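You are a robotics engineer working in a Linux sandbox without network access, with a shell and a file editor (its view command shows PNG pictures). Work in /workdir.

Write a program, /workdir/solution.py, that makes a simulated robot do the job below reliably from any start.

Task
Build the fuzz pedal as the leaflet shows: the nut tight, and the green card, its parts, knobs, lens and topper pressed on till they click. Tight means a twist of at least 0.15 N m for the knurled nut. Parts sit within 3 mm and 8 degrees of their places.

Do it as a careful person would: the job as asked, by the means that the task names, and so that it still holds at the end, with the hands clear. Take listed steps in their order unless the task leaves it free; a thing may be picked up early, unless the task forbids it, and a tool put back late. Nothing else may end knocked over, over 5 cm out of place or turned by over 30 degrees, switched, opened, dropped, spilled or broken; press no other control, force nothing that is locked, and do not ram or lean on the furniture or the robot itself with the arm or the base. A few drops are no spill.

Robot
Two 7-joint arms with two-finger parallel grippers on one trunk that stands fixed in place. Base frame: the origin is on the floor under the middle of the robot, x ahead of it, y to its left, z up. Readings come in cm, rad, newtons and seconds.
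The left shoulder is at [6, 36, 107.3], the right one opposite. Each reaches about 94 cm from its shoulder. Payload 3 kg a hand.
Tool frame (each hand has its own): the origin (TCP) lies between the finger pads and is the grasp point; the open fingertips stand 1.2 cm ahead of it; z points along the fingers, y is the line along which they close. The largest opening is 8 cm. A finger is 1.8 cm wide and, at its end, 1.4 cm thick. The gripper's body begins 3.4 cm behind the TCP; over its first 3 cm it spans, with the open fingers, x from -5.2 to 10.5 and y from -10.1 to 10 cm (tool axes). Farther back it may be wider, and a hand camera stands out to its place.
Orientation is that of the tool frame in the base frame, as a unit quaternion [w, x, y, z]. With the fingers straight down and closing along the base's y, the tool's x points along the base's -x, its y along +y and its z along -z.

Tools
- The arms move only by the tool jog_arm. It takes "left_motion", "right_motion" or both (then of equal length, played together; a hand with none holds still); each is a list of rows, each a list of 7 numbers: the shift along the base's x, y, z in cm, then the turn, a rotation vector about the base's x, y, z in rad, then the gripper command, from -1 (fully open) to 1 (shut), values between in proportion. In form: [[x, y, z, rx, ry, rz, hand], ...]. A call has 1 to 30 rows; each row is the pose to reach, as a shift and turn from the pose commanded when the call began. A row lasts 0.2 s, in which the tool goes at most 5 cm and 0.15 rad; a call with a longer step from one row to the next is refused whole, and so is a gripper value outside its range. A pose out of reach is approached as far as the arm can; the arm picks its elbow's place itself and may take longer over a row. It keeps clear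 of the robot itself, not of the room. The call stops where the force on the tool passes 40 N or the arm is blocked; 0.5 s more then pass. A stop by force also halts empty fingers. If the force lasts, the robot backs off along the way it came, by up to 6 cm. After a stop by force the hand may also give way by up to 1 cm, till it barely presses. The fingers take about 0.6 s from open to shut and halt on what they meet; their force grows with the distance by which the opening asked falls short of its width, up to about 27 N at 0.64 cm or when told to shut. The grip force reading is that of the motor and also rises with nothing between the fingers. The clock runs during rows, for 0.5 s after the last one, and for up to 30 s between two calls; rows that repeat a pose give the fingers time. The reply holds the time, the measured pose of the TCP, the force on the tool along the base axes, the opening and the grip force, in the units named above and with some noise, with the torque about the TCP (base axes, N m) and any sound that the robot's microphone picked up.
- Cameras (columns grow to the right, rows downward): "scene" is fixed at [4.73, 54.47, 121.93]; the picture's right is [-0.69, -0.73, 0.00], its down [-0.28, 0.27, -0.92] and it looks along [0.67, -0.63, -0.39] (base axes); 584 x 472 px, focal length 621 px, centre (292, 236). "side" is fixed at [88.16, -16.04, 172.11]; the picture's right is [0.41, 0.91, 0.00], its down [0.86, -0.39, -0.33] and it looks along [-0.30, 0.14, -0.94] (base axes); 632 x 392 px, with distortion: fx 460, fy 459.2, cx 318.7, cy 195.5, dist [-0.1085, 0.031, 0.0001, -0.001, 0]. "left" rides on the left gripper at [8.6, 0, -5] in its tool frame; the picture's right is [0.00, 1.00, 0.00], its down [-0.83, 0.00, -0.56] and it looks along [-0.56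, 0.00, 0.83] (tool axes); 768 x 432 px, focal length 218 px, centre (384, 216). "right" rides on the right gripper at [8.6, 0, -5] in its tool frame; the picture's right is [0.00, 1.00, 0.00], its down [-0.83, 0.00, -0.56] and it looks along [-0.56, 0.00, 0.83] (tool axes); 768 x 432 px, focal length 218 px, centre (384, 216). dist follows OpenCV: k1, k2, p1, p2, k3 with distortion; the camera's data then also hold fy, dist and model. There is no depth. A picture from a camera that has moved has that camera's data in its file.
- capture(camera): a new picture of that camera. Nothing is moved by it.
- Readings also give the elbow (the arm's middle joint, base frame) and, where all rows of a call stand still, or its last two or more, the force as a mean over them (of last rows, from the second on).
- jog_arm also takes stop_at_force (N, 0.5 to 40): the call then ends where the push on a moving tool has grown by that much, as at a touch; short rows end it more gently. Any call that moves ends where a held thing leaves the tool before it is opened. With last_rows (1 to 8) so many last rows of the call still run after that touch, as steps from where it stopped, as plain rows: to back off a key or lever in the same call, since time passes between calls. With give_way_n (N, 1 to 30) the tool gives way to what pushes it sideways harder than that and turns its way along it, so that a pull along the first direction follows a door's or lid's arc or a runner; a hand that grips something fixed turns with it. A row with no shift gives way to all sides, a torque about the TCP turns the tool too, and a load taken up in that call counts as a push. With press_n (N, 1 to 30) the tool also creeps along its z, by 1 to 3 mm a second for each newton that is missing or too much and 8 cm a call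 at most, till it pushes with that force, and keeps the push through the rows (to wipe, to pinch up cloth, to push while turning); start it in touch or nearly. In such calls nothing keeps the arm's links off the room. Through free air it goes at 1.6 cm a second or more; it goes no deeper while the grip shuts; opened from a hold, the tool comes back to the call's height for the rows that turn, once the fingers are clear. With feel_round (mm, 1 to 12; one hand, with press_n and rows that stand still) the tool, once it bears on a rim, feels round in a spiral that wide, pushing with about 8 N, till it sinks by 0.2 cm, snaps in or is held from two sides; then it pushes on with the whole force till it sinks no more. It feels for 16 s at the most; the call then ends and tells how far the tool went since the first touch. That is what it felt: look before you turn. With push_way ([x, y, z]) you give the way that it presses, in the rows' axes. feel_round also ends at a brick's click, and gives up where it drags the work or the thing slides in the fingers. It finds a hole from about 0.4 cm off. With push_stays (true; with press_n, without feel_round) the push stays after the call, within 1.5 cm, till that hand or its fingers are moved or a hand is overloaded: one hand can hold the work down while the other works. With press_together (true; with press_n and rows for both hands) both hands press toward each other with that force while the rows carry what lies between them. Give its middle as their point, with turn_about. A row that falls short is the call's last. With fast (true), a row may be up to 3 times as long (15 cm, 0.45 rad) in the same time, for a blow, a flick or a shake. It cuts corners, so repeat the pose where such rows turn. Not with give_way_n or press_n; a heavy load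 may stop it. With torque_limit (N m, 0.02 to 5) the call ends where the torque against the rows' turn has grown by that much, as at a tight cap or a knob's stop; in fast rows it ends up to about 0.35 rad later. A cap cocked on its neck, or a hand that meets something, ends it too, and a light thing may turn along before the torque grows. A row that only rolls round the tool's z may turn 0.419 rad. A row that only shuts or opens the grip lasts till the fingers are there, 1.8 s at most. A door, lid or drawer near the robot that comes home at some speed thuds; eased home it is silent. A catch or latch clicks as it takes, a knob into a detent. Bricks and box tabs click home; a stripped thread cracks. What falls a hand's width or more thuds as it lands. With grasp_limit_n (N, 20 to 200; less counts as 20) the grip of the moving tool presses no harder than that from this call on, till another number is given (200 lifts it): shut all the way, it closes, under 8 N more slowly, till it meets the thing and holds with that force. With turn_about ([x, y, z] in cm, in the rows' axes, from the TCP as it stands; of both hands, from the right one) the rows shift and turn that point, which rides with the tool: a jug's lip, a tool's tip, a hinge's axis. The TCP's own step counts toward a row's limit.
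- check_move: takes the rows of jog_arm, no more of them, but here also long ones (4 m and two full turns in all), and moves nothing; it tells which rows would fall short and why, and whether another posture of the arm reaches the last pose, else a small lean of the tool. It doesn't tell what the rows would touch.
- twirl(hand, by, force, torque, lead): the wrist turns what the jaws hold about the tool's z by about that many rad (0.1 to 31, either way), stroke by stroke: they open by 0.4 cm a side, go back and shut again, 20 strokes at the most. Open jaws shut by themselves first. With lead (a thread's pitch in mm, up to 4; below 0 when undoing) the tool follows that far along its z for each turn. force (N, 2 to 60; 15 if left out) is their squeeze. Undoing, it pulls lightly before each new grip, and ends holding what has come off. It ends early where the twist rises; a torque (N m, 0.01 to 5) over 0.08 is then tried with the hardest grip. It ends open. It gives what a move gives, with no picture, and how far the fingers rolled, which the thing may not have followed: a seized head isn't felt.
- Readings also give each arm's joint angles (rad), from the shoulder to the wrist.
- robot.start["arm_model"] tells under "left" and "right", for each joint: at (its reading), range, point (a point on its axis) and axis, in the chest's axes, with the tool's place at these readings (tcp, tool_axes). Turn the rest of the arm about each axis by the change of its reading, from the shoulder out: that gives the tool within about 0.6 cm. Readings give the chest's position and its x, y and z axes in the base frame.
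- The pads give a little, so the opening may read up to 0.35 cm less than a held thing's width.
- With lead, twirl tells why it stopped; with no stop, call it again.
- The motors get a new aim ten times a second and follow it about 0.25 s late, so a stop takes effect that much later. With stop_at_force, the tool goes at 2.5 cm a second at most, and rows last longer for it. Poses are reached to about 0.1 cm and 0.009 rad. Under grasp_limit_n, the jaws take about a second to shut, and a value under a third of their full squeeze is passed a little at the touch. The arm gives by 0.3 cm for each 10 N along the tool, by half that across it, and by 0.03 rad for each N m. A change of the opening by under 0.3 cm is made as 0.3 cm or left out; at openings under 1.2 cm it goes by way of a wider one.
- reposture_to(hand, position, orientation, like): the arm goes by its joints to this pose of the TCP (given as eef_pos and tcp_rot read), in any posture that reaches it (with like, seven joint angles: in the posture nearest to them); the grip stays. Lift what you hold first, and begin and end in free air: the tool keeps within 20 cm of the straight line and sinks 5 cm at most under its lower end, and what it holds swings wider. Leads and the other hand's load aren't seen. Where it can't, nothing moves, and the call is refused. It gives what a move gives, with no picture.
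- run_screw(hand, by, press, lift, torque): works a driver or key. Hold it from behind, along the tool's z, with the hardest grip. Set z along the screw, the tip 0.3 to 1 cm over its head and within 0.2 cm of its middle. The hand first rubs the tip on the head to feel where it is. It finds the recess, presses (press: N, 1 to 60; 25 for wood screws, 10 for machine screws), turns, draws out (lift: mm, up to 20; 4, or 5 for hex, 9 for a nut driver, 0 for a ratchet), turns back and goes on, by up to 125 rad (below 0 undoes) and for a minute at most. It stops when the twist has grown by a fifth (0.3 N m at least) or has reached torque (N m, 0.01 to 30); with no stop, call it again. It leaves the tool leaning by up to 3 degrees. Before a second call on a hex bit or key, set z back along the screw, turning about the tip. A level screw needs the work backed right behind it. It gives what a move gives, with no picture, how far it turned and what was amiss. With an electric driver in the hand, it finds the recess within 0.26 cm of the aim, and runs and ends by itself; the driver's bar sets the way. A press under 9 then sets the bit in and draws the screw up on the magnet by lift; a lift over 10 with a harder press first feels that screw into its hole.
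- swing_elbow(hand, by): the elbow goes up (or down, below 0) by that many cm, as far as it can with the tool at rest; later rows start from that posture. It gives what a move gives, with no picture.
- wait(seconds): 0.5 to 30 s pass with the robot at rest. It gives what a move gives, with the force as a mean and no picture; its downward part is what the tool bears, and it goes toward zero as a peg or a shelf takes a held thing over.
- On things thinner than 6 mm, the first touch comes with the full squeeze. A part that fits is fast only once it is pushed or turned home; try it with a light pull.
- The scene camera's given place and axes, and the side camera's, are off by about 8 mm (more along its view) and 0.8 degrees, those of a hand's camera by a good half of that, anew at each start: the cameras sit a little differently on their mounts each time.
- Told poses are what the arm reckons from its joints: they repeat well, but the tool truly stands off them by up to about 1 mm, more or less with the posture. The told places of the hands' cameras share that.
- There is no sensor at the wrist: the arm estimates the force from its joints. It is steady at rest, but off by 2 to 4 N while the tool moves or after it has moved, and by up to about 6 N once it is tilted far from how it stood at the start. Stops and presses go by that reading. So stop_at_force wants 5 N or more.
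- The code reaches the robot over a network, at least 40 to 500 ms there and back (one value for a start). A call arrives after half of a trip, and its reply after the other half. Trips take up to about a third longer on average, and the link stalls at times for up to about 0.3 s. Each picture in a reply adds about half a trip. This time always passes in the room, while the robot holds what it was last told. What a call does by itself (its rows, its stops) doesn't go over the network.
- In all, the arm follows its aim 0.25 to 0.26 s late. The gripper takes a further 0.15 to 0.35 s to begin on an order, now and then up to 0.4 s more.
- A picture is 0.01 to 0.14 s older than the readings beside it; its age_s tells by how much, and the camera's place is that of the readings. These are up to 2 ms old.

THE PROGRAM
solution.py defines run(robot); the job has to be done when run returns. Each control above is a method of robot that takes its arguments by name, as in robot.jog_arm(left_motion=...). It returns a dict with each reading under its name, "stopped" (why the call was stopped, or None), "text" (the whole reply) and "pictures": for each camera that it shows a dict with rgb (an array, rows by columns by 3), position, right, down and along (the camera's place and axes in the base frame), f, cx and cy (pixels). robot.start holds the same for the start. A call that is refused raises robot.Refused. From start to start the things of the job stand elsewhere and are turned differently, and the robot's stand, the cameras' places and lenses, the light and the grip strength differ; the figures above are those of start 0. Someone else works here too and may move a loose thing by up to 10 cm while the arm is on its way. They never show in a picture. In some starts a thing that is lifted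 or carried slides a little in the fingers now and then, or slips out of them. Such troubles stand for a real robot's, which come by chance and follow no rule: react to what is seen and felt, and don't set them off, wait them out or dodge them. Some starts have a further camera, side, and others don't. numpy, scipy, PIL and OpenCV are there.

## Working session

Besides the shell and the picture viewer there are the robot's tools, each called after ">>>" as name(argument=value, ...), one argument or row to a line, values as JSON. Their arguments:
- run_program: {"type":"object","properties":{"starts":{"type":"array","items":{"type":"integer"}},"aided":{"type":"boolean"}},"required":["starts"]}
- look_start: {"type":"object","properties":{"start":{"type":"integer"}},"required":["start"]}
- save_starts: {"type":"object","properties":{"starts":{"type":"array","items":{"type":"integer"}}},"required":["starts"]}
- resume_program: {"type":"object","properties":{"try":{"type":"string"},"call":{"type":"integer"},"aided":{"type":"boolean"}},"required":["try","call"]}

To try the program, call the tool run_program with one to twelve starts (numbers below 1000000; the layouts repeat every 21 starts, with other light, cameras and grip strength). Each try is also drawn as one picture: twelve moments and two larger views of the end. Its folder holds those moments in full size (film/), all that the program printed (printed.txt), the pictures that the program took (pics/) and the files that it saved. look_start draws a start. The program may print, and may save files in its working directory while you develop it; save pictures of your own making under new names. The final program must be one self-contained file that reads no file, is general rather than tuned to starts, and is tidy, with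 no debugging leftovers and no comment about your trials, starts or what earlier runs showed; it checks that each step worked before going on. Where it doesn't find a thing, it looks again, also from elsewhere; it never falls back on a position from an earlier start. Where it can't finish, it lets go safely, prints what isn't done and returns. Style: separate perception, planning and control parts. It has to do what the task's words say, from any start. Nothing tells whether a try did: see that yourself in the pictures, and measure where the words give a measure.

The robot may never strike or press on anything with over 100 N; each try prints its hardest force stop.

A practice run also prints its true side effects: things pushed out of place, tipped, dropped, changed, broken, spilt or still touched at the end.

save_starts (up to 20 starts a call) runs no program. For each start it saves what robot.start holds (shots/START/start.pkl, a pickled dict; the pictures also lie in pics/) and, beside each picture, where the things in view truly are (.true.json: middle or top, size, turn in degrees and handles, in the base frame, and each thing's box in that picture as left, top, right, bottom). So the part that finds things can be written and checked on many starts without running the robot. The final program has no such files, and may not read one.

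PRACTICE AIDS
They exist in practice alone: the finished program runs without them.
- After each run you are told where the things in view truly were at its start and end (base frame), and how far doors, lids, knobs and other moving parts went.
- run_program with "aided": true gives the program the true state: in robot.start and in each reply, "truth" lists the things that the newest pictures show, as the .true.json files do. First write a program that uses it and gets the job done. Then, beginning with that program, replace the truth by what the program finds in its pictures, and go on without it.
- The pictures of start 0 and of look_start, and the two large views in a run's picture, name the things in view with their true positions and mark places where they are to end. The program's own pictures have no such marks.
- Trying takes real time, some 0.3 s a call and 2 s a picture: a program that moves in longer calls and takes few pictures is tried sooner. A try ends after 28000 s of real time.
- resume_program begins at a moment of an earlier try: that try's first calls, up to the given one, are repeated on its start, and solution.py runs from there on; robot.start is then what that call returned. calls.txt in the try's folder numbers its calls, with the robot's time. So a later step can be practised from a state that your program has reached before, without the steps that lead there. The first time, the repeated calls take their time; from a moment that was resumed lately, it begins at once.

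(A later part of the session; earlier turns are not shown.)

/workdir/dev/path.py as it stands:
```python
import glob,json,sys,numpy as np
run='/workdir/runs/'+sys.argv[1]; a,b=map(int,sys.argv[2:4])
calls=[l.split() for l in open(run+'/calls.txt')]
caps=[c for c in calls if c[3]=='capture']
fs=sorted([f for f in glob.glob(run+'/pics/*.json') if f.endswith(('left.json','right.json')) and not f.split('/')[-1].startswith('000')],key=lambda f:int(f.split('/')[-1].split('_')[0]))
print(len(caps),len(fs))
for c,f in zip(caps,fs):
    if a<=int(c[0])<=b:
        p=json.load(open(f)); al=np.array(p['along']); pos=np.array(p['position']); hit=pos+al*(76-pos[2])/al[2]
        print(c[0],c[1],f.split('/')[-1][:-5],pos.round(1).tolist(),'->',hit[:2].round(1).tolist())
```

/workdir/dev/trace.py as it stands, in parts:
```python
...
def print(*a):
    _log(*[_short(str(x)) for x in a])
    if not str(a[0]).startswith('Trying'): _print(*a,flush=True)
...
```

View /workdir/tmp/a.png

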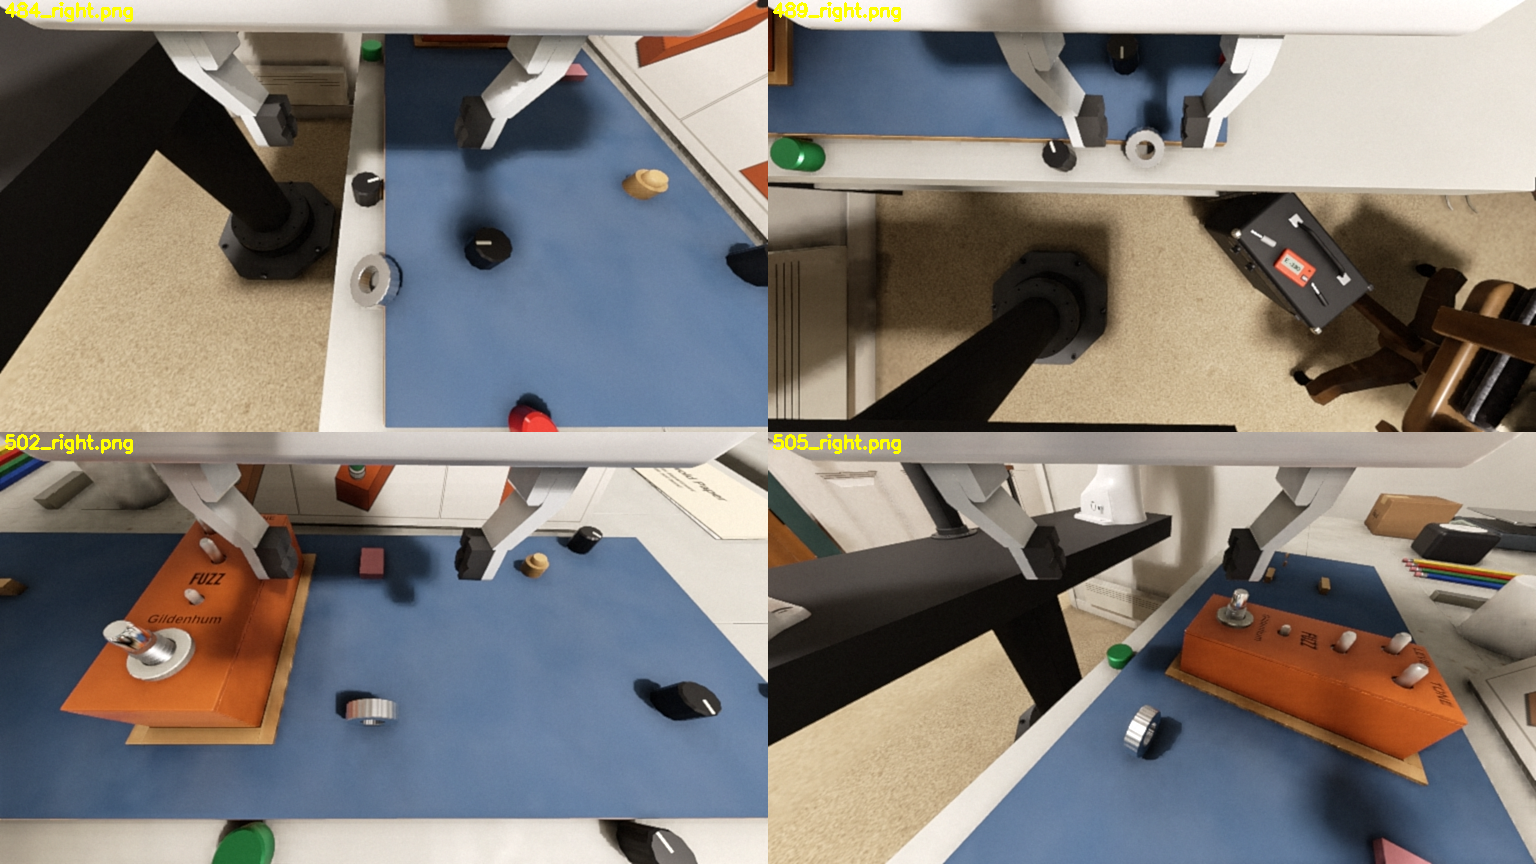

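```bash
cd /workdir && python3 - <<'EOF'
for run in ('043_start154','043_start155'):
    L=[l.split() for l in open(f'runs/{run}/calls.txt')]
    print(run)
    for i,c in enumerate(L):
        if c[3]=='reposture_to' and i<1100:
            print(c[0],' '.join(f"{x[3][:3] if x[3]!='capture' else 'PIC'+x[0]}:{float(x[1])-float(L[k-1][1]):.1f}" for k,x in list(enumerate(L))[max(i-11,1):i+1]))
EOF
sed -n 18,110p src/45_match.py; cat runs/043_start155/printed.txt
```

```text
043_start154
183 che:0.2 jog:1.2 jog:2.7 PIC175:0.1 che:0.3 jog:5.0 jog:1.1 PIC179:0.1 jog:1.9 jog:5.0 jog:0.8 rep:2.3
274 jog:1.6 che:0.2 jog:1.1 jog:3.0 PIC267:0.0 che:0.2 jog:5.0 jog:0.7 PIC271:0.1 jog:1.7 jog:2.5 rep:2.5
313 jog:3.9 PIC303:0.1 jog:1.3 jog:4.8 jog:1.5 jog:4.6 jog:3.0 jog:1.5 jog:1.6 jog:1.8 jog:4.6 rep:4.6
460 jog:1.3 jog:1.4 che:0.2 jog:1.1 jog:4.6 PIC454:0.1 che:0.7 jog:4.8 PIC457:0.0 jog:2.8 jog:4.4 rep:2.9
510 che:0.1 jog:1.7 PIC501:0.1 che:3.1 jog:2.8 PIC504:0.0 che:0.8 jog:4.7 PIC507:0.1 jog:5.3 jog:2.7 rep:1.9
545 jog:4.5 PIC535:0.1 jog:8.0 che:0.1 jog:2.7 PIC539:0.1 che:0.9 jog:4.7 PIC542:0.1 jog:2.5 jog:3.6 rep:4.4
558 jog:4.4 PIC548:0.0 che:3.6 jog:2.3 PIC551:0.0 che:0.8 jog:5.1 jog:1.1 PIC555:0.1 jog:2.3 jog:2.8 rep:4.4
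639 jog:3.6 PIC629:0.1 jog:7.0 che:0.3 jog:2.5 PIC633:0.3 che:0.7 jog:3.9 PIC636:0.1 jog:2.0 jog:3.7 rep:4.5
664 che:0.1 jog:2.4 PIC655:0.0 che:0.1 jog:2.6 PIC658:0.0 che:0.2 jog:2.5 PIC661:0.1 jog:5.8 jog:2.7 rep:2.1
685 che:0.1 jog:2.3 PIC676:0.1 che:0.1 jog:2.3 PIC679:0.1 che:0.1 jog:2.3 PIC682:0.1 jog:6.9 jog:2.5 rep:1.9
739 jog:8.5 jog:0.8 che:0.1 jog:3.9 PIC732:0.1 che:0.7 jog:4.9 jog:1.2 PIC736:0.1 jog:2.0 jog:2.9 rep:4.5
762 che:0.9 jog:4.9 jog:2.6 PIC754:0.0 che:1.5 che:0.1 jog:5.0 jog:2.5 jog:1.3 jog:1.0 jog:2.8 rep:1.1
782 che:0.8 jog:5.0 jog:2.6 PIC774:0.1 che:1.4 che:0.1 jog:4.9 jog:2.5 jog:1.4 jog:1.1 jog:2.8 rep:1.3
803 che:0.1 jog:1.5 PIC794:0.1 che:0.1 jog:1.7 PIC797:0.1 che:0.1 jog:1.8 PIC800:0.0 jog:5.5 jog:2.8 rep:2.1
864 jog:4.4 PIC854:0.1 jog:7.7 che:0.1 jog:2.8 PIC858:0.0 che:0.7 jog:5.2 PIC861:0.1 jog:2.7 jog:3.6 rep:4.6
877 jog:4.4 PIC867:0.0 che:3.6 jog:2.5 PIC870:0.1 che:0.7 jog:4.9 jog:2.0 PIC874:0.0 jog:2.3 jog:2.4 rep:3.1
964 PIC953:0.1 che:0.8 jog:5.2 jog:0.9 PIC957:0.1 che:0.9 jog:5.0 jog:3.4 PIC961:0.0 jog:4.2 jog:3.6 rep:2.5
974 jog:3.6 rep:2.5 jog:2.8 che:0.0 jog:2.6 PIC968:0.1 che:0.7 jog:3.9 PIC971:0.1 jog:2.0 jog:3.6 rep:4.6
1026 PIC1015:0.0 che:3.4 jog:1.2 jog:4.5 PIC1019:0.1 che:0.8 jog:4.7 PIC1022:0.0 jog:5.9 jog:1.6 jog:2.5 rep:2.0
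1055 jog:4.8 PIC1045:0.0 che:3.6 jog:2.3 PIC1048:0.1 che:0.7 jog:5.2 jog:1.1 PIC1052:0.1 jog:2.1 jog:2.8 rep:4.5
1087 jog:2.6 PIC1077:0.0 che:1.0 jog:1.2 PIC1080:0.0 che:1.5 che:0.1 jog:3.1 jog:1.3 jog:1.0 jog:3.0 rep:1.0
043_start155
264 PIC253:0.1 jog:1.4 jog:4.8 jog:1.6 jog:5.0 jog:0.8 jog:3.0 jog:1.6 jog:1.6 jog:1.8 jog:3.5 rep:4.4
397 PIC386:0.1 jog:1.4 jog:4.8 jog:1.6 jog:5.0 jog:0.8 jog:3.1 jog:1.6 jog:1.6 jog:1.7 jog:3.5 rep:2.7
757 jog:1.7 jog:4.8 jog:1.1 jog:0.7 jog:2.1 jog:3.0 jog:1.4 jog:1.7 jog:1.4 jog:1.2 jog:3.9 rep:2.1
783 jog:1.4 jog:8.7 jog:8.2 jog:7.4 jog:3.3 jog:2.3 jog:1.9 jog:1.7 jog:1.4 jog:1.2 jog:3.7 rep:1.6


def resting_turns(kind):
    """The ways a small part may lie on a level top."""
    def around(rot, span):
        return [spin(yaw) @ rot for yaw in range(0, span, 15)]

    if not kind.round:
        rolls = 180 if kind.blank or kind.either_way_up else 360
        lying = [rot for roll in range(0, rolls, 90) for rot in around(spin(roll, X), 360 if kind.keyed else 180)]
        return lying + [rot for end in (90, -90)[:1 + kind.keyed] for rot in around(spin(end, Y), rolls)]
    turns = around(np.eye(3), 360) if kind.keyed else [np.eye(3)]
    if not kind.either_way_up:
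        turns.append(spin(180, X))
    if kind.size[2] > 0.4 * kind.size[0]:
        turns += [rot for roll in ((0, 90, 180, 270) if kind.keyed else (0,))
                  for rot in around(spin(90, Y) @ spin(roll), 180 if kind.either_way_up else 360)]
    return turns


def levelled(kind, rot):
    """The turn into which a part falls from this one when it is let go on a level top; a large one is laid upright."""
    now = rot[:, 2 if kind.round or kind.large else np.abs(rot[2]).argmax()]
    if kind.large:
        then = Z
    elif kind.round and abs(now[2]) < np.cos(np.arctan2(kind.size[0], kind.size[2])):
        then = unit(now * [1, 1, 0])
    else:
        then = Z * np.sign(now[2])
    return turn(unit(np.cross(now, then) + 1e-12) * np.radians(angle_between(now, then))) @ rot


def settle(kind, rot, places, ground):
    """The height of a turned part's middle at each place, and whether a step would prop it up there."""
    skin = kind.skin @ rot.T
    skin = skin[skin[:, 2] < skin[:, 2].min() + 1.3]
    skin = skin[np.argsort(skin[:, 2])][::1 + len(skin) // 150]
    inset = skin[:, :2] * (1 - 0.17 / np.maximum(np.linalg.norm(skin[:, :2], axis=1, keepdims=True), 0.17))
    under = ground.at(places[:, None, :2] + inset)
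    heights = (under - skin[:, 2]).max(1)
    above = heights[:, None] + skin[:, 2]
    touching = above - under < 0.25
    step = np.where(touching, under, 0).max(1) - np.where(touching, under, np.inf).min(1)
    beside = (ground.at(places[:, None, :2] + 1.15 * skin[:, :2]) > above).any(1)
    return heights, (step > 0.25) | (beside & (above[:, 0] - under[:, 0] < 0.1))


def likeness(kind, turns, middles, views, blockers=(), soft=False):
    """Scores poses of a part by the edges and colours in some views; middles holds a row of positions for each turn."""
    turns = np.array(turns)
    anchors = middles[:, middles.shape[1] // 2][:, None]
    sums = {}

    def turned(vectors):
        return vectors @ turns.transpose(0, 2, 1)

    def in_sight(view, points):
        flat = points.reshape(-1, 3)
        hidden = ~view.sees(flat)
        if not kind.plain:
            own = [Pose(anchor[0], rot) for anchor, rot in zip(anchors, turns)]
            hidden |= np.concatenate([kind.shape.hides(pose.local(view.eye.pos), pose.local(row))
                                      for pose, row in zip(own, points)])
        for shape, pose in blockers:
            hidden |= shape.hides(pose.local(view.eye.pos), pose.local(flat), -0.12)
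        return ~hidden.reshape(points.shape[:2])

    def gather(name, image, uv, weights, moves, directions=None):
        used = np.arange(len(turns))[:, None], np.argsort(-weights, axis=1)[:, :max(1, (weights > 0).sum(1).max())]
        values = pick_pixels(image, uv[used].astype(np.float32)[:, None] + moves[:, :, None])
        weights, weight = weights[used][..., None].astype(np.float32), weights.sum(1, keepdims=True)
        if directions is None:
            total = (values @ weights)[..., 0]
        else:  # edges that run only one way, as along a line, count for less
            directions = directions[used].astype(np.float32)
            values = values[..., 0] * directions[:, None, :, 0] + values[..., 1] * directions[:, None, :, 1]
            centred = directions - (directions * weights).sum(1, keepdims=True) / (weight[..., None] + 1e-6)
            total = (values @ weights)[..., 0] - 0.6 * np.linalg.norm(values @ (centred * weights), axis=2)
        old = sums.get(name, (0, 0))
        sums[name] = old[0] + total, old[1] + weight

    def mean(name, prior, doubt):
        total, weight = sums.get(name, (0, 0))
        return (total + prior * doubt) / (weight + doubt)

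    samples = kind.shape.samples
    points, tangents, first, second = (turned(samples[:, i:i + 3]) for i in (0, 3, 6, 9))
    points = points + anchors
    painted_on = (samples[:, 6:9] == samples[:, 9:12]).all(1)
    stands_out = kind.tint not in ("light", "blue", "black") and kind.plain
    for view in views:
        scale = view.scale(anchors[0, 0])
        trust = min(scale, 20) / 20
Trying again: stopped in row 1 (right hand): the force on the tool passed its limit at 40 N (the readings are from after the stop); the commanded pose is now the measured one.
Trying again: the knob did not sink on to its seat.
The pedal is built.
```

```bash
cd /workdir && cat src/30_kit.py | sed -n 12,243p; sed -n 110,290p src/45_match.py
```

```text
POTS = [(4.6, -1.4), (4.6, 1.4), (2.0, 0.0)]
LAMP, SWITCH = (-1.0, 0.0), (-4.2, 0.0)
SOCKETS = {"red capacitor": (0.32, -1.73), "yellow capacitor": (-2.09, -1.73), "chip": (-1.0, 1.54)}
PLATE_Z, CARD_Z, COVER_Z = 0.3, 2.2, 4.0


def rim_points(outline, spacing):
    """Points along an outline, and the outward normal at each."""
    points, normals = [], []
    for a, b in zip(outline, np.roll(outline, -1, 0)):
        row = np.linspace(a, b, 2 + int(np.linalg.norm(b - a) / spacing))[:-1]
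        points.append(row)
        normals.append(np.tile(unit((b - a)[::-1] * [1, -1]), (len(row), 1)))
    return np.vstack(points), np.vstack(normals)


class Kind:
    """A sort of part. Its frame lies in its middle; x is its length or pointer, z is up once it is fitted.

    A keyed part has a front; a blank one has a top that its form does not show.
    """

    def __init__(self, name, size, tint, count=1, round_=False, keyed=False, either_way_up=False, blank=False):
        self.name, self.size, self.tint, self.count = name, np.array(size, float), tint, count
        self.round, self.keyed, self.either_way_up, self.blank = round_, keyed, either_way_up, blank
        self.half = self.size[2] / 2
        self.radius = np.linalg.norm(self.size[1:] if round_ else self.size) / 2
        self.large = self.radius > 5
        self.outline = circle(size[0], sides=16) if round_ else rectangle(*size[:2])
        self.press = (self.half * Z, 0.0)  # where fingertips push it home, and how far apart they are
        self.handle, self.probes = None, {}  # the handle is a piece to take it by, and that piece's pose
        spacing = 0.15 * max(self.size) ** 0.5
        self.shape = Shape(spacing)
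        rim = rim_points(self.outline, spacing)[0]
        walls = [lifted(rim, z) for z in np.linspace(-self.half, self.half, 2 + int(size[2] / spacing))]
        ends = [lifted(rim[::2] * share, z) for share in (0.25, 0.5, 0.75) for z in (-self.half, self.half)]
        self.skin = np.vstack(walls + ends)

    @property
    def plain(self):
        """Whether it is one body with nothing standing on it."""
        return len(self.shape.planes) == 1

    def uprightness(self, rot):
        return abs(rot[2, 2]) if self.either_way_up else rot[2, 2]

    def twin(self, rot, like):
        """Of the turns in which the part looks as it does in this one, the one nearest to another."""
        rolled = self.round and abs(rot[2, 2]) < 0.3
        flips = [np.eye(3)] + [spin(180, X)] * int(self.blank or self.either_way_up or rolled)
        spins = [0] if self.keyed and not rolled else range(0, 360, 5 if self.round else 180)
        return max((rot @ flip @ spin(angle) for flip in flips for angle in spins), key=lambda r: np.sum(r * like))

    def solid(self, edges="top sides foot"):
        self.shape.prism(self.outline, -self.half, self.half, edges)
        return self

    def bored(self, diameter, ends=(-1, 1)):
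        for end in ends:
            self.shape.mark(circle(diameter, sides=12), end * self.half, end * Z)
        return self

    def paint(self, tint, points, normals):
        """Spots whose colour is known."""
        rows = np.column_stack([points, np.broadcast_to(normals, np.shape(points))])
        self.probes[tint] = np.vstack([self.probes.get(tint, rows[:0]), rows])
        return self

    def paint_ends(self, outline, tint=None):
        for end in (-1, 1):
            self.paint(tint or self.tint, lifted(outline, end * self.half), end * Z)
        return self

    def painted(self, share=0.5):
        """Gives the part its colour all round: on the walls, and on a ring on each end."""
        following = np.roll(self.outline, -1, 0)
        for a, b in list(zip(self.outline, following))[::2 if self.round else 1]:
            spots = np.linspace(a, b, 3 if self.round else 4)[1:-1]
            self.paint(self.tint, np.vstack([lifted(spots, z * self.half) for z in (-0.4, 0.4)]),
                       unit(np.append((b - a)[::-1] * [1, -1], 0)))
        ring = self.outline[1::2] if self.round else rim_points(self.outline, self.size[1])[0]
        return self.paint_ends(share * ring)


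POINTER_Z = 0.82


def make_knob():
    kind = Kind("knob", (1.86, 1.86, 1.47), "black", 3, round_=True, keyed=True).solid().bored(0.62, [-1]).painted(0.72)
    kind.shape.mark(rectangle(0.7, 0.2, 0.5), POINTER_Z)
    return kind.paint("light", [[x, 0, POINTER_Z] for x in (0.35, 0.5, 0.65)], Z)


def make_washer(name, diameter, bore, height):
    kind = Kind(name, (diameter, diameter, height), "light", round_=True, either_way_up=True).solid().bored(bore)
    kind.press = (kind.half * Z, 1.7)
    return kind.paint_ends(circle(1.9, sides=8))


def make_chip():
    kind = Kind("chip", (1.98, 0.8, 0.82), "black", keyed=True).solid(edges="")
    body = Shape(0.15).prism(rectangle(1.97, 0.65), 0.0, 0.4, "top sides").mark(circle(0.37, 0.73, sides=8), 0.43)
    for side in (-1, 1):
        body.line([0.985 * side, -0.3, 0], [0.985 * side, 0.3, 0], side * X, -Z)
        for x in np.linspace(-0.95, 0.95, 16):  # the edges of the pins
            body.line([x, 0.39 * side, -0.2], [x, 0.39 * side, 0.0], side * Y)
        kind.paint("black", [[x, 0.33 * side, 0.31] for x in (-0.6, 0, 0.6)], side * Y)
        kind.paint("black", [[0.98 * side, y, 0.2] for y in (-0.12, 0.12)], side * X)
    kind.shape.samples = body.samples
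    kind.paint("black", [[x, y, 0.4] for x in (-0.75, -0.25, 0.25) for y in (-0.13, 0.13)], Z)
    kind.paint("black", [[x, 0, 0.0] for x in (-0.6, 0, 0.6)], -Z)
    return kind.paint("light", [[0.73, 0, 0.43]], Z)


def make_battery():
    kind = Kind("battery", (4.56, 2.58, 1.7), "blue", keyed=True, blank=True).solid()
    kind.paint_ends(rectangle(1.6, 1.9, -0.3)).paint_ends(rectangle(0.55, 1.6, 1.58), "light")
    kind.paint_ends(rectangle(1.6, 1.9, -0.3), "navy")
    for side in (-1, 1):
        kind.shape.line([0.9, -1.29, 0.85 * side], [0.9, 1.29, 0.85 * side], side * Z)  # the seam of the white end
        kind.shape.line([0.9, 1.29 * side, -0.85], [0.9, 1.29 * side, 0.85], side * Y)
        kind.paint("blue", [[x, 1.29 * side, 0] for x in (-1.6, -0.6, 0.4)], side * Y)
        kind.paint("light", [[1.6, 1.29 * side, 0]], side * Y)
    return kind


def make_card():
    kind = Kind("card", (12.2, 5.0, 0.16), "green", keyed=True).solid("top")
    kind.shape.mark(kind.outline, -kind.half, -Z)
    shape, face = kind.shape, kind.half
    shape.spacing = 0.2
    for post in POSTS:
        shape.mark(circle(0.59, *post, 10), face).mark(circle(0.59, *post, 10), -face, -Z)
    for pot in POTS:
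        shape.prism(circle(1.63, *pot), face, 1.52, "top").prism(circle(0.59, *pot, 12), 1.52, 2.82, "sides")
    for name, socket in SOCKETS.items():
        shape.prism(rectangle(2.3 if name == "chip" else 2.05, 1.09, *socket), face, 0.42, "top")
    shape.prism(circle(0.51, *LAMP, 12), face, 2.62, "sides").prism(rectangle(1.78, 1.78, *SWITCH), face, 1.51, "top")
    shape.prism(circle(1.21, *SWITCH), 1.51, 2.92, "sides").prism(circle(0.87, *SWITCH), 2.92, 3.7, "top")
    kind.press = (np.array([*LAMP, 0.42]), 2.0)
    kind.handle = Kind("switch", (1.21, 1.21, 1.0), "light", round_=True), Pose([*SWITCH, 2.45])
    kind.paint("green", lifted([(x, 2.2) for x in (-4, -2.8, 1, 2.5)] + [(0.3, -0.5), (-2.3, 0), (3.2, -2.2)], face), Z)
    kind.paint("green", lifted([*POTS, SWITCH, *SOCKETS.values()], -face), -Z)
    return kind.paint("light", lifted(np.array(POTS) + [0, 0.55], 1.52), Z)


def make_cover():
    kind = Kind("cover", (13.0, 5.8, 3.7), "orange", keyed=True).solid().painted(0.85)
    kind.shape.spacing = 0.2
    holes = [(pot, 0.78) for pot in POTS] + [(LAMP, 0.66), (SWITCH, 1.35)]
    for place, diameter in holes:
        kind.shape.mark(circle(diameter, *place, 12), kind.half)
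    spots = [place for place, _ in holes]
    return kind.paint("black", lifted(spots, kind.half), Z).paint("black", lifted(spots, kind.half - 0.1), -Z)


KINDS = {kind.name: kind for kind in [
    Kind("spacer", (1.0, 1.0, 1.9), "light", 4, round_=True, either_way_up=True).solid().bored(0.56).painted(0.78),
    make_battery(),
    make_card(),
    Kind("yellow capacitor", (1.78, 0.78, 1.19), "yellow", blank=True).solid().painted(),
    Kind("red capacitor", (1.78, 0.78, 1.19), "red", blank=True).solid().painted(),
    make_chip(),
    make_cover(),
    make_washer("washer", 2.44, 1.3, 0.29),
    make_washer("nut", 2.6, 1.25, 0.78),
    make_knob(),
    Kind("topper", (2.22, 2.22, 1.02), "green", round_=True).solid().bored(0.95, [-1]).painted(0.7),
    Kind("lens", (1.3, 1.3, 1.04), "red", round_=True).solid().bored(0.55, [-1]).painted(0.7)]}


def make_mat():
    """The mat with the rests that are fixed on it, and with the roll of paper, the bar and the pencils behind it."""
    shape = Shape(1.0).prism(rectangle(*MAT_SIZE), TABLE_Z - MAT_Z, 0, "top")
    shape.prism(rectangle(3.0, 1.8, 6.2, -8.5), 0, 0.6, "").prism(circle(1.8, 5.8, -21.5), 0, 0.9, "")
    for x in (-3.0, 3.0):
        shape.prism(rectangle(0.8, 3.2, x, RAILS[1]), 0, RAILS[2], "")
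    for x, y in product((-1.8, -6.6), (25.5, 30.1)):
        shape.prism(circle(0.4, x, y, 8), 0, 0.75, "")
    shape.prism(circle(5.5, 18.3, 17.5), TABLE_Z - MAT_Z, 5.0, "")
    shape.prism(rectangle(6.4, 1.8, 19.0, 26.1), TABLE_Z - MAT_Z, 0.2, "")
    shape.prism(rectangle(18, 9, 24.9, 38.3), TABLE_Z - MAT_Z, -0.2, "")
    return shape


def make_nest():
    """The wooden frame with the pedal's base in it."""
    shape = Shape().prism(rectangle(*NEST_SIZE), 0, PLATE_Z, "top").mark(rectangle(13.06, 5.86), PLATE_Z)
    for post in POSTS:
        shape.prism(circle(0.47, *post, 12), PLATE_Z, 2.7, "sides")
    for end, side in product((-1, 1), repeat=2):
        shape.prism(rectangle(1.55, 0.2, 2.0 * end, 1.5 * side), PLATE_Z, 0.9, "")
        shape.prism(rectangle(1.8, 0.2, 3.7 * end, 2.6 * side), PLATE_Z, 0.75, "")
        shape.prism(rectangle(0.2, 1.6, 2.68 * end, 0.8 * side), PLATE_Z, 0.9, "")
    return shape


MAT, NEST = make_mat(), make_nest()


class Seat:
    """A place in the pedal. Its heights are those of the part's underside.

    The part meets the pedal at entry, sinks to rest by itself, and, if it has to be made fast, goes on to home.
    Within slack above rest, it has found the way in; feel is how widely (mm) the hand may have to feel for that.
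    A part too thin for the fingers to follow it all the way is let go at release.
    """

    def __init__(self, name, place, entry, rest, home=None, slack=None, feel=3, release=None):
        self.kind, self.place, self.feel = KINDS[name], place, feel
        self.entry, self.rest, self.home, self.slack = entry, rest, home, slack or (entry - rest) / 2
        self.release = release or rest

    def pose(self, height):
        return Pose([*self.place, height + self.kind.half])

    def holds(self, pose):
        """Whether a part at this pose, in the pedal's frame, sits here the right way round."""
        kind, off = self.kind, pose.pos - self.pose(self.rest).pos
        askew = abs(wrap(pose.yaw, 360 if kind.keyed else 180)) * (kind.keyed or not kind.round)
        return (np.linalg.norm(off[:2]) < 0.25 and off[2] < max(0.25, self.slack)
                and kind.uprightness(pose.rot) > 0.99 and askew < 5)


SEATS = ([Seat("spacer", post, 2.75, PLATE_Z, feel=4) for post in POSTS]
         + [Seat("battery", (-0.1, 0), 0.95, PLATE_Z), Seat("card", (0, 0), 2.75, 2.3, CARD_Z)]
         + [Seat(name, socket, 2.7, 2.5, 2.36, feel=2) for name, socket in SOCKETS.items()]
         + [Seat("cover", (0, 0), 2.7, PLATE_Z, slack=0.2),
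            Seat("washer", SWITCH, 6.0, COVER_Z, slack=0.6, release=4.3),
            Seat("nut", SWITCH, 6.0, 4.9, 4.3, slack=0.15)]
         + [Seat("knob", pot, 5.1, 4.3, 4.1) for pot in POTS]
         + [Seat("topper", SWITCH, 6.0, 5.5, 5.3), Seat("lens", LAMP, 4.9, 4.1, COVER_Z)])
        trust = min(scale, 20) / 20
        moves = (view.project(middles) - view.project(anchors)).astype(np.float32)
        toward = unit(view.eye.pos - points)
        a, b = (first * toward).sum(2), (second * toward).sum(2)
        outline = (a > 0) != (b > 0)
        inner = ramp(np.minimum(a, b), 0.1, 0.4) * np.where(painted_on, 1, 0.5) * (samples[:, 12] == 0)
        uv, n = view.edge_normals(points, tangents)
        length = np.linalg.norm(view.project(points + 0.01 * tangents) - uv, axis=2) / (0.01 * scale)
        weights = trust * in_sight(view, points) * np.minimum(length, 1)
        field = view.soft_edges if soft else view.edges
        gather("edges", field, uv, weights * np.where(outline, 1, inner), moves, doubled(n))
        if stands_out:
            outward = n * np.sign(((uv - view.project(anchors)) * n).sum(2, keepdims=True))
            gather("beyond", view.tint(kind.tint), uv + 2.5 * outward, weights * outline, moves)
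        for tint, probes in kind.probes.items():
            spots = turned(probes[:, :3]) + anchors
            facing = ramp((turned(probes[:, 3:]) * unit(view.eye.pos - spots)).sum(2), 0.15, 0.5)
            gather(tint, view.tint(tint), view.project(spots), trust * facing * in_sight(view, spots), moves)
    marks = sum(0.25 * (mean(tint, 0.4, 0.5) - 0.4) for tint in kind.probes if tint != kind.tint)
    colour = mean(kind.tint, 0.0, 0.5)
    return mean("edges", 0.0, 6.0) * (0.4 + 0.6 * colour) + 0.4 * (colour - 1) - 0.4 * mean("beyond", 0.0, 1.0) + marks


def score_pose(kind, pose, views, blockers=()):
    return float(likeness(kind, [pose.rot], pose.pos[None, None], views, blockers)[0, 0])


def leaning_turns(kind, flat, downhill):
    """The ways a part may lean on a step: with a face on the step's edge, or with an edge of its own on the table."""
    along, turns = np.cross(Z, downhill), []
    for rot in flat:
        own = max((np.cross(Z, way) for way in (*rot.T, *-rot.T) if abs(way[2]) < 0.1), key=lambda hinge: hinge @ along)
        hinges = [along] + [own] * int(own @ along < 0.98 and not (kind.round and abs(rot[2, 2]) > 0.9))
        turns += [spin(degrees, hinge) @ rot for hinge in hinges for degrees in (18, 33, 48)]
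    return turns


def tipped_turns(rot):
    """The ways a part may lean on anything at all, having tipped over an edge of the face that it rests on here."""
    edge = unit(min(rot.T, key=lambda axis: abs(axis[2])) * [1, 1, 0])
    return [spin(yaw) @ spin(degrees, spin(side) @ edge) @ rot
            for yaw, side, degrees in product(range(0, 360, 15), range(0, 360, 90), (20, 35, 50))]


def match_part(kind, turns, near, radius, views, ground, blockers, leans=False, on_step=False):
    """The pose near a point, in one of some turns, in which a part best explains the views."""
    places, starts, found = np.asarray(near) * [1, 1, 0] + grid(radius, max(0.14, radius / 7)), [], []
    for batch in (turns[first:first + 60] for first in range(0, len(turns), 60)):
        heights, propped = map(np.array, zip(*(settle(kind, rot, places, ground) for rot in batch)))
        middles = places + heights[..., None] * Z
        scores = likeness(kind, batch, middles, views, blockers, soft=True) - (on_step & ~propped)
        starts += [(row.max(), Pose(spots[row.argmax()], rot)) for row, spots, rot in zip(scores, middles, batch)]
    starts.sort(key=lambda start: -start[0])
    play = (0.2, 0.2, 0.15, 10, 10, 10) if leans else (0.2, 0.2, 0.04, 0, 0, 10)
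    reaches = (2, 2) if kind.radius < 2 else (5, 4, 3, 2, 2)
    for pose in (pose for score, pose in starts[:5] if score > starts[0][0] - 0.25):
        if kind.radius < 2:
            pose = best_nearby(kind, pose, views, blockers)
        pose, _ = fit(kind.shape, pose, views, play, reaches, blockers=blockers)
        found.append(Thing(kind, pose, score_pose(kind, pose, views, blockers) - 0.04 * leans))
    return max(found, key=lambda thing: thing.score)


def best_nearby(kind, pose, views, blockers):
    turns, places = [spin(by) @ pose.rot for by in (0, -5, 5)], pose.pos + grid(0.15, 0.07)
    scores = likeness(kind, turns, np.tile(places, (len(turns), 1, 1)), views, blockers)
    turned, place = np.unravel_index(scores.argmax(), scores.shape)
    return Pose(places[place], turns[turned])


def colour_patch(kind, near, view):
    """Pixels on the border of a large part's colour round a point, and each pixel's distance from that patch."""
    tidying, size = (cv2.MORPH_OPEN, 9) if kind.plain else (cv2.MORPH_CLOSE, 5)
    coloured = cv2.morphologyEx(view.tint(kind.tint) & view.clear & 128, tidying, np.ones((size, size), np.uint8))
    pieces = [piece[:, 0] for piece in cv2.findContours(coloured, cv2.RETR_EXTERNAL, cv2.CHAIN_APPROX_NONE)[0]]
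    spots = [view.on_level(piece, MAT_Z + 2)[:, :2] - near[:2] for piece in pieces]
    pieces = [piece for piece, spot in zip(pieces, spots)
              if np.ptp(spot, axis=0).max() > 4 and (np.abs(spot.mean(0)) < [8, 13]).all()]
    if not pieces:
        return None
    border = max(pieces, key=len)
    distance = cv2.distanceTransform(cv2.fillConvexPoly(view.clear.copy(), cv2.convexHull(border), 0), cv2.DIST_L2, 5)
    return view, border[::1 + len(border) // 80].astype(float), distance


def cover_patches(kind, patches, start):
    """Moves a large part till it covers the patches and little else. A start holds x, y, z, yaw, pitch and roll."""
    rim = np.vstack([lifted(rim_points(kind.outline, 3.0)[0], z) for z in (-kind.half, kind.half)])

    def posed(values):
        return Pose(values[:3], Rotation.from_euler("ZYX", values[3:], degrees=True).as_matrix())

    def gaps(values):
        pose, parts = posed(values), [(values - start)[4:] * [0.5, 1.5]]
        for view, border, distance in patches:
            hull = cv2.convexHull(view.project(pose(kind.shape.corners[0])).astype(np.float32))[:, 0]
            normals = unit((np.roll(hull, -1, 0) - hull)[:, ::-1] * [1, -1] + 1e-9)
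            parts += [np.maximum(((border[:, None] - hull) * normals).sum(2).max(1), 0),
                      (1.0 if kind.plain else 0.3) * pick_pixels(distance, view.project(pose(rim)))]
        return np.concatenate(parts)

    def slopes(values):
        return np.column_stack([(gaps(values + step) - gaps(values - step)) / (2 * step.max())
                                for step in np.diag(steps)])

    steps = [0.1, 0.1, 0.1, 1, 1, 1]
    return posed(least_squares(gaps, start, slopes, loss="soft_l1", f_scale=2, x_scale=steps, max_nfev=25).x)


def match_tumbled(kind, near, views, blockers):
    """Poses at any attitude in which a large part may lie round a point."""
    patches = [patch for view in views if (patch := colour_patch(kind, near, view))]
    if len(patches) < 2:
        return []
    spots = [view.on_level(border, MAT_Z + 2.5) for view, border, _ in patches]
    spread = sum(np.cov(spot[:, :2].T) for spot in spots)
    middle, yaw = np.median([spot.mean(0) for spot in spots], axis=0), heading(np.linalg.eigh(spread)[1][:, 1])
    body, play = Shape(0.4).prism(kind.outline, -kind.half, kind.half), (0.7, 0.7, 0.7, 8, 8, 8)
    starts = [cover_patches(kind, patches, np.array([*middle, yaw, 0, roll])) for roll in range(0, 180, 15)]
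    bodies = [fit(body, start, views, play, (12, 9, 6, 4, 3, 2), blockers=blockers) for start in starts]
    fits = [fit(kind.shape, pose @ Pose(rot=flip), views, play, (5, 3, 2, 2), blockers=blockers)
            for pose, _ in sorted(bodies, key=lambda result: -result[1])[:4]
            for flip in (np.eye(3), spin(180, X), spin(180, Y), spin(180))]
    return [Thing(kind, pose, max(score_pose(kind, pose, views, blockers), met - 0.35) - 0.04 - 0.1 * (pose.tilt > 125))
            for pose, met in fits]


FLIP = Pose(rot=spin(180, X))


def best_face(pose, views, spots):
    """The view that best shows a part's top or underside, how squarely, and the pose in which that face is the top."""
    faces = [(unit(view.eye.pos - pose.pos) @ end.rot[:, 2] * view.sees(end(spots)).all(), end, view)
             for end in (pose, pose @ FLIP) for view in views]
    return max(faces, key=lambda face: face[0])


def read_print(pose, views):
    """A battery's pose, set right by the face that is best in view: its top alone is printed on."""
    spots = grid(0.8, 0.08) + [-0.4, 0, KINDS["battery"].half]
    facing, end, view = best_face(pose, views, spots)
    if facing < 0.4:
        return pose
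    return end if pick_pixels(view.speckle, view.project(end(spots))).mean() > 0.11 else end @ FLIP


def read_pointer(pose, views):
    """A knob's pose, set right by the end that is best in view: its top has a white line, its underside a dark bore."""
    spokes = np.stack([circle(d, sides=72) for d in np.linspace(0.7, 1.4, 6)], 1)
    facing, end, view = best_face(pose, views, lifted(circle(1.6), POINTER_Z))

    def brightness(spots):
        points = np.concatenate([spots, np.full((*spots.shape[:-1], 1), POINTER_Z)], -1)
        return pick_pixels(view.image, view.project(end(points))).min(-1)

    rays = brightness(spokes).mean(1)
    lines = rays - np.maximum(np.roll(rays, 9), np.roll(rays, -9))
    if facing < 0.4 or lines.max() < 0.1:
        return end @ FLIP if facing >= 0.4 and brightness(circle(0.2)).mean() < 0.7 * np.median(rays) else pose
    end = end @ Pose(rot=spin(5 * lines.argmax()))
    middle, along, across = end.pos, np.linspace(0.27, 0.75, 16), np.linspace(-0.4, 0.4, 41)
    for _ in range(3):
        strips = brightness(np.stack(np.meshgrid(along, across, indexing="ij"), -1))
        level = 0.7 * np.percentile(strips, 25, axis=1, keepdims=True) + 0.3 * strips.max(1, keepdims=True)
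        weights = np.maximum(strips - level, 1e-9)
        slope, offset = np.polyfit(along, weights @ across / weights.sum(1), 1)
        end = end @ Pose(offset * Y, turn(np.arctan(slope) * Z))
    return Pose(middle, end.rot)


READERS = {"battery": read_print, "knob": read_pointer}


def still_there(thing, view):
    """Whether a picture shows a part about where it was last seen."""
    pose, met = fit(thing.kind.shape, thing.pose, [view], (0.15, 0.15, 0.05, 3, 3, 5))
    return met > 0.5 or score_pose(thing.kind, pose, [view]) > min(0.05, thing.score - 0.3)
```

```bash
cd /workdir && cat dev/replay_survey.py; sed -n 1,75p src/40_view.py; cat runs/043_start154/pics/502_right.json; python3 dev/path.py 043_start154 4300 4469 | tail -22
```

```text
# python3 dev/replay_survey.py 033_start107 : runs Job.survey on a run's saved pictures
exec(open('/workdir/dev/src.py').read())
import os,json
def survey_pics(run):
    d=f'/workdir/runs/{run}'
    fs=sorted([f for f in glob.glob(d+'/pics/*.png') if f.endswith(('left.png','right.png')) and not f.split('/')[-1].startswith('000')],key=lambda f:int(f.split('/')[-1].split('_')[0]))
    if os.path.exists(d+'/views.pkl') and len((vs:=pickle.load(open(d+'/views.pkl','rb')))[0])>3:
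        n=pickle.load(open(d+'/state_0.pkl','rb'))['n']
        return [(v[1],f,v[2],Pose(*v[3])) for v,f in zip(vs,fs) if v[0]<=n]
    st=pickle.load(open('/workdir/shots/%s/start.pkl'%run.split('start')[1],'rb')); out=[]; M={}
    for s in SHOULDERS:
        w,x,y,z=st[s+'_tcp_rot']; M[s]=Pose(st[s+'_eef_pos'],Rotation.from_quat([x,y,z,w]).as_matrix()).inverse()@told(st['pictures'][s])
    for f in fs[:14]:
        s=f.split('_')[-1][:-4]; k=sum(o[0]==s for o in out); out.append((s,f,8.0 if k<4 else 3.0,told(json.load(open(f[:-4]+'.json')))@M[s].inverse()))
    return out
def replay(run,stock=True):
    job=object.__new__(Job); todo=survey_pics(run); job.seen=[]
    class H:
        def __init__(s,side): s.side,s.camera=side,Camera()
        def travel(s,*a): pass
        def look(s):
            x=next(x for x in todo if x[0]==s.side); todo.remove(x); v=pic(x[1],s.camera,x[2],(x[3].pos,x[3].rot)); job.seen.append(v); return v
    job.hands={s:H(s) for s in SHOULDERS}; job.park=lambda h:None; job.under_way=None
    job.sweep=lambda side:[job.hands[side].look() for x in list(todo) if x[0]==side]
    old=Bench.sightings
    if not stock: Bench.sightings=lambda *a:[]
    job.survey(); Bench.sightings=old; return job
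if __name__=='__main__':
    for name in ('calibrate_mount','find_mat','fit'):
        def w(f,name):
            def g(*a,**k):
                r=f(*a,**k)
                if name=='calibrate_mount': print(name,round(r,2),a[0].mount.pos-CAMERA_MOUNT.pos)
                elif name=='find_mat' or a[0] is MAT: print(name,r[0].pos,round(r[0].yaw,2),round(r[1],2))
                return r
            return g
        globals()[name]=w(globals()[name],name)
    lp=Bench.locate_pedal
    def _lp(b,*a): r=lp(b,*a); print('pedal',b.pedal.pos,round(b.pedal.yaw,2),round(r,2)); return r
    Bench.locate_pedal=_lp
    job=replay(sys.argv[1],len(sys.argv)>2)
    for s,h in job.hands.items(): print(s,h.camera.mount.pos-CAMERA_MOUNT.pos,degrees_apart(h.camera.mount.rot,CAMERA_MOUNT.rot))
    for t in job.bench.loose: print(t.kind.name,t.pose.pos,round(t.pose.yaw),round(t.pose.tilt),round(t.score,2))
# ---------------------------------------------------------------------------
# Perception: pictures, and models fitted to them
# ---------------------------------------------------------------------------

def blur(image, sigma):
    return cv2.GaussianBlur(image, (0, 0), sigma)


def pick_pixels(image, uv):
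    """The image at pixel positions of any shape; zero outside. Bytes count from nought to one."""
    count, width = uv.size // 2, 1024
    places = np.zeros((count // width + 1, width, 2), np.float32)
    places.reshape(-1, 2)[:count] = uv.reshape(-1, 2)
    values = cv2.remap(image, places, None, cv2.INTER_LINEAR)
    values = values.reshape(-1, *image.shape[2:])[:count].reshape(uv.shape[:-1] + image.shape[2:])
    return values / np.float32(255) if image.dtype == np.uint8 else values


def ramp(x, low, high):
    return np.clip((x - low) / (high - low), 0, 1)


def doubled(normals):
    """Directions as double angles, which makes opposite ones equal."""
    return np.stack([normals[..., 0] ** 2 - normals[..., 1] ** 2, 2 * normals[..., 0] * normals[..., 1]], -1)


def tint_map(image, name):
    """How much each pixel of a colour-balanced image looks like a named colour, in light or in shade."""
    r, g, b = cv2.split(image)
    top = np.maximum(np.maximum(r, g), b)
    scale = top + 0.06
    return {"red": lambda: ramp((r - g - 1.2 * np.abs(g - b)) / scale, 0.2, 0.4),
            "orange": lambda: ramp(np.minimum(r - g, 1.8 * (g - b)) / scale, 0.2, 0.3),
            "yellow": lambda: ramp((g - b - 0.8 * np.abs(r - g)) / scale, 0.14, 0.28),
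            "green": lambda: ramp((g - np.maximum(r, b)) / scale, 0.08, 0.22),
            "blue": lambda: ramp(np.minimum(b - g, 1.5 * (g - r)) / scale, 0.05, 0.14),
            "navy": lambda: ramp((g - r) / scale, 0.17, 0.23) * ramp((b - g) / scale, 0.1, 0.18),
            "black": lambda: ramp(top, 0.5, 0.36) * ramp(np.abs(b - r) / scale, 0.32, 0.2),
            "light": lambda: ramp(top, 0.22, 0.42) * ramp(np.ptp(image, axis=2) / scale, 0.36, 0.2)}[name]()


class Camera:
    """What has been learned about a hand camera: where it sits on the hand, and its colour balance."""

    def __init__(self):
        self.mount = CAMERA_MOUNT
        self.gain = np.full(3, 1 / 190, np.float32)


class View:
    """A picture from a hand camera, with the hand's pose and opening."""

    def __init__(self, picture, camera, hand, opening):
        self.picture, self.camera, self.hand, self.opening = picture, camera, hand, opening
        self.raw, self.focal, self.centre = picture["rgb"], picture["f"], np.array([picture["cx"], picture["cy"]]) - 0.5
        self.eye, self.tints = hand @ camera.mount, {}

    def renewed(self, hand=None):
        """The same picture under the camera's present calibration, optionally with the hand put elsewhere."""
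        return View(self.picture, self.camera, hand or self.hand, self.opening)

    def project(self, points):
        q = self.eye.local(points)
        return q[..., :2] / np.maximum(q[..., 2:], 0.05) * self.focal + self.centre

    def on_level(self, uv, z):
        """Where the rays through some pixels meet a level plane."""
        rays = lifted((uv - self.centre) / self.focal, 1.0) @ self.eye.rot.T
        return self.eye.pos + rays * (z - self.eye.pos[2]) / np.minimum(rays[:, 2:], -0.1)

    def scale(self, point):
        """Pixels per cm at a point."""
        return self.focal / max(self.eye.local(point)[2], 1.0)

{"position": [46.25, -21.09, 87.81], "right": [-0.0007, 1.0, -0.0012], "down": [0.8742, 0.0011, 0.4856], "along": [0.4856, -0.0006, -0.8742], "f": 218.1, "cx": 384.0, "cy": 216.0, "age_s": 0.036}4378 7400.0 4468_left [46.1, 25.9, 89.0] -> [49.1, 22.5]
4381 7402.6 4471_left [46.1, 13.9, 89.1] -> [49.1, 10.5]
4384 7405.1 4474_left [46.0, 2.0, 89.0] -> [49.1, -1.5]
4387 7407.6 4477_left [55.1, 2.0, 89.0] -> [58.1, -1.4]
4390 7410.1 4480_left [57.0, 13.9, 89.0] -> [60.1, 10.5]
4393 7412.6 4483_left [57.1, 26.0, 89.1] -> [60.1, 22.5]
4397 7421.3 4487_left [42.4, -15.8, 86.9] -> [45.5, -21.0]
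4400 7426.7 4490_left [48.4, -17.5, 86.8] -> [35.8, -17.7]
4405 7437.8 4495_right [39.4, -24.4, 86.9] -> [45.7, -13.7]
4412 7453.4 4502_right [67.4, -26.8, 86.5] -> [62.3, -23.9]
4416 7461.2 4506_right [57.6, -26.0, 86.6] -> [69.8, -26.0]
4420 7469.0 4510_right [67.4, -26.8, 86.5] -> [62.3, -23.9]
4423 7474.3 4513_right [67.3, -24.9, 86.4] -> [62.2, -22.1]
4427 7481.9 4517_right [57.5, -24.0, 86.4] -> [69.6, -24.0]
4431 7489.8 4521_right [67.3, -25.0, 86.4] -> [62.2, -22.1]
4436 7504.8 4526_right [69.2, -43.9, 86.8] -> [66.2, -49.2]
4440 7512.6 4530_right [60.3, -45.6, 91.4] -> [78.1, -45.6]
4444 7520.6 4534_right [69.3, -43.9, 86.8] -> [66.3, -49.2]
4447 7528.8 4537_right [40.6, -17.9, 85.8] -> [45.4, -20.7]
4451 7535.6 4541_right [44.9, -23.3, 85.8] -> [39.3, -13.5]
4455 7545.7 4545_left [46.4, -12.0, 85.9] -> [40.7, -22.0]
4461 7561.0 4551_left [43.2, -13.6, 86.1] -> [40.5, -18.5]
```

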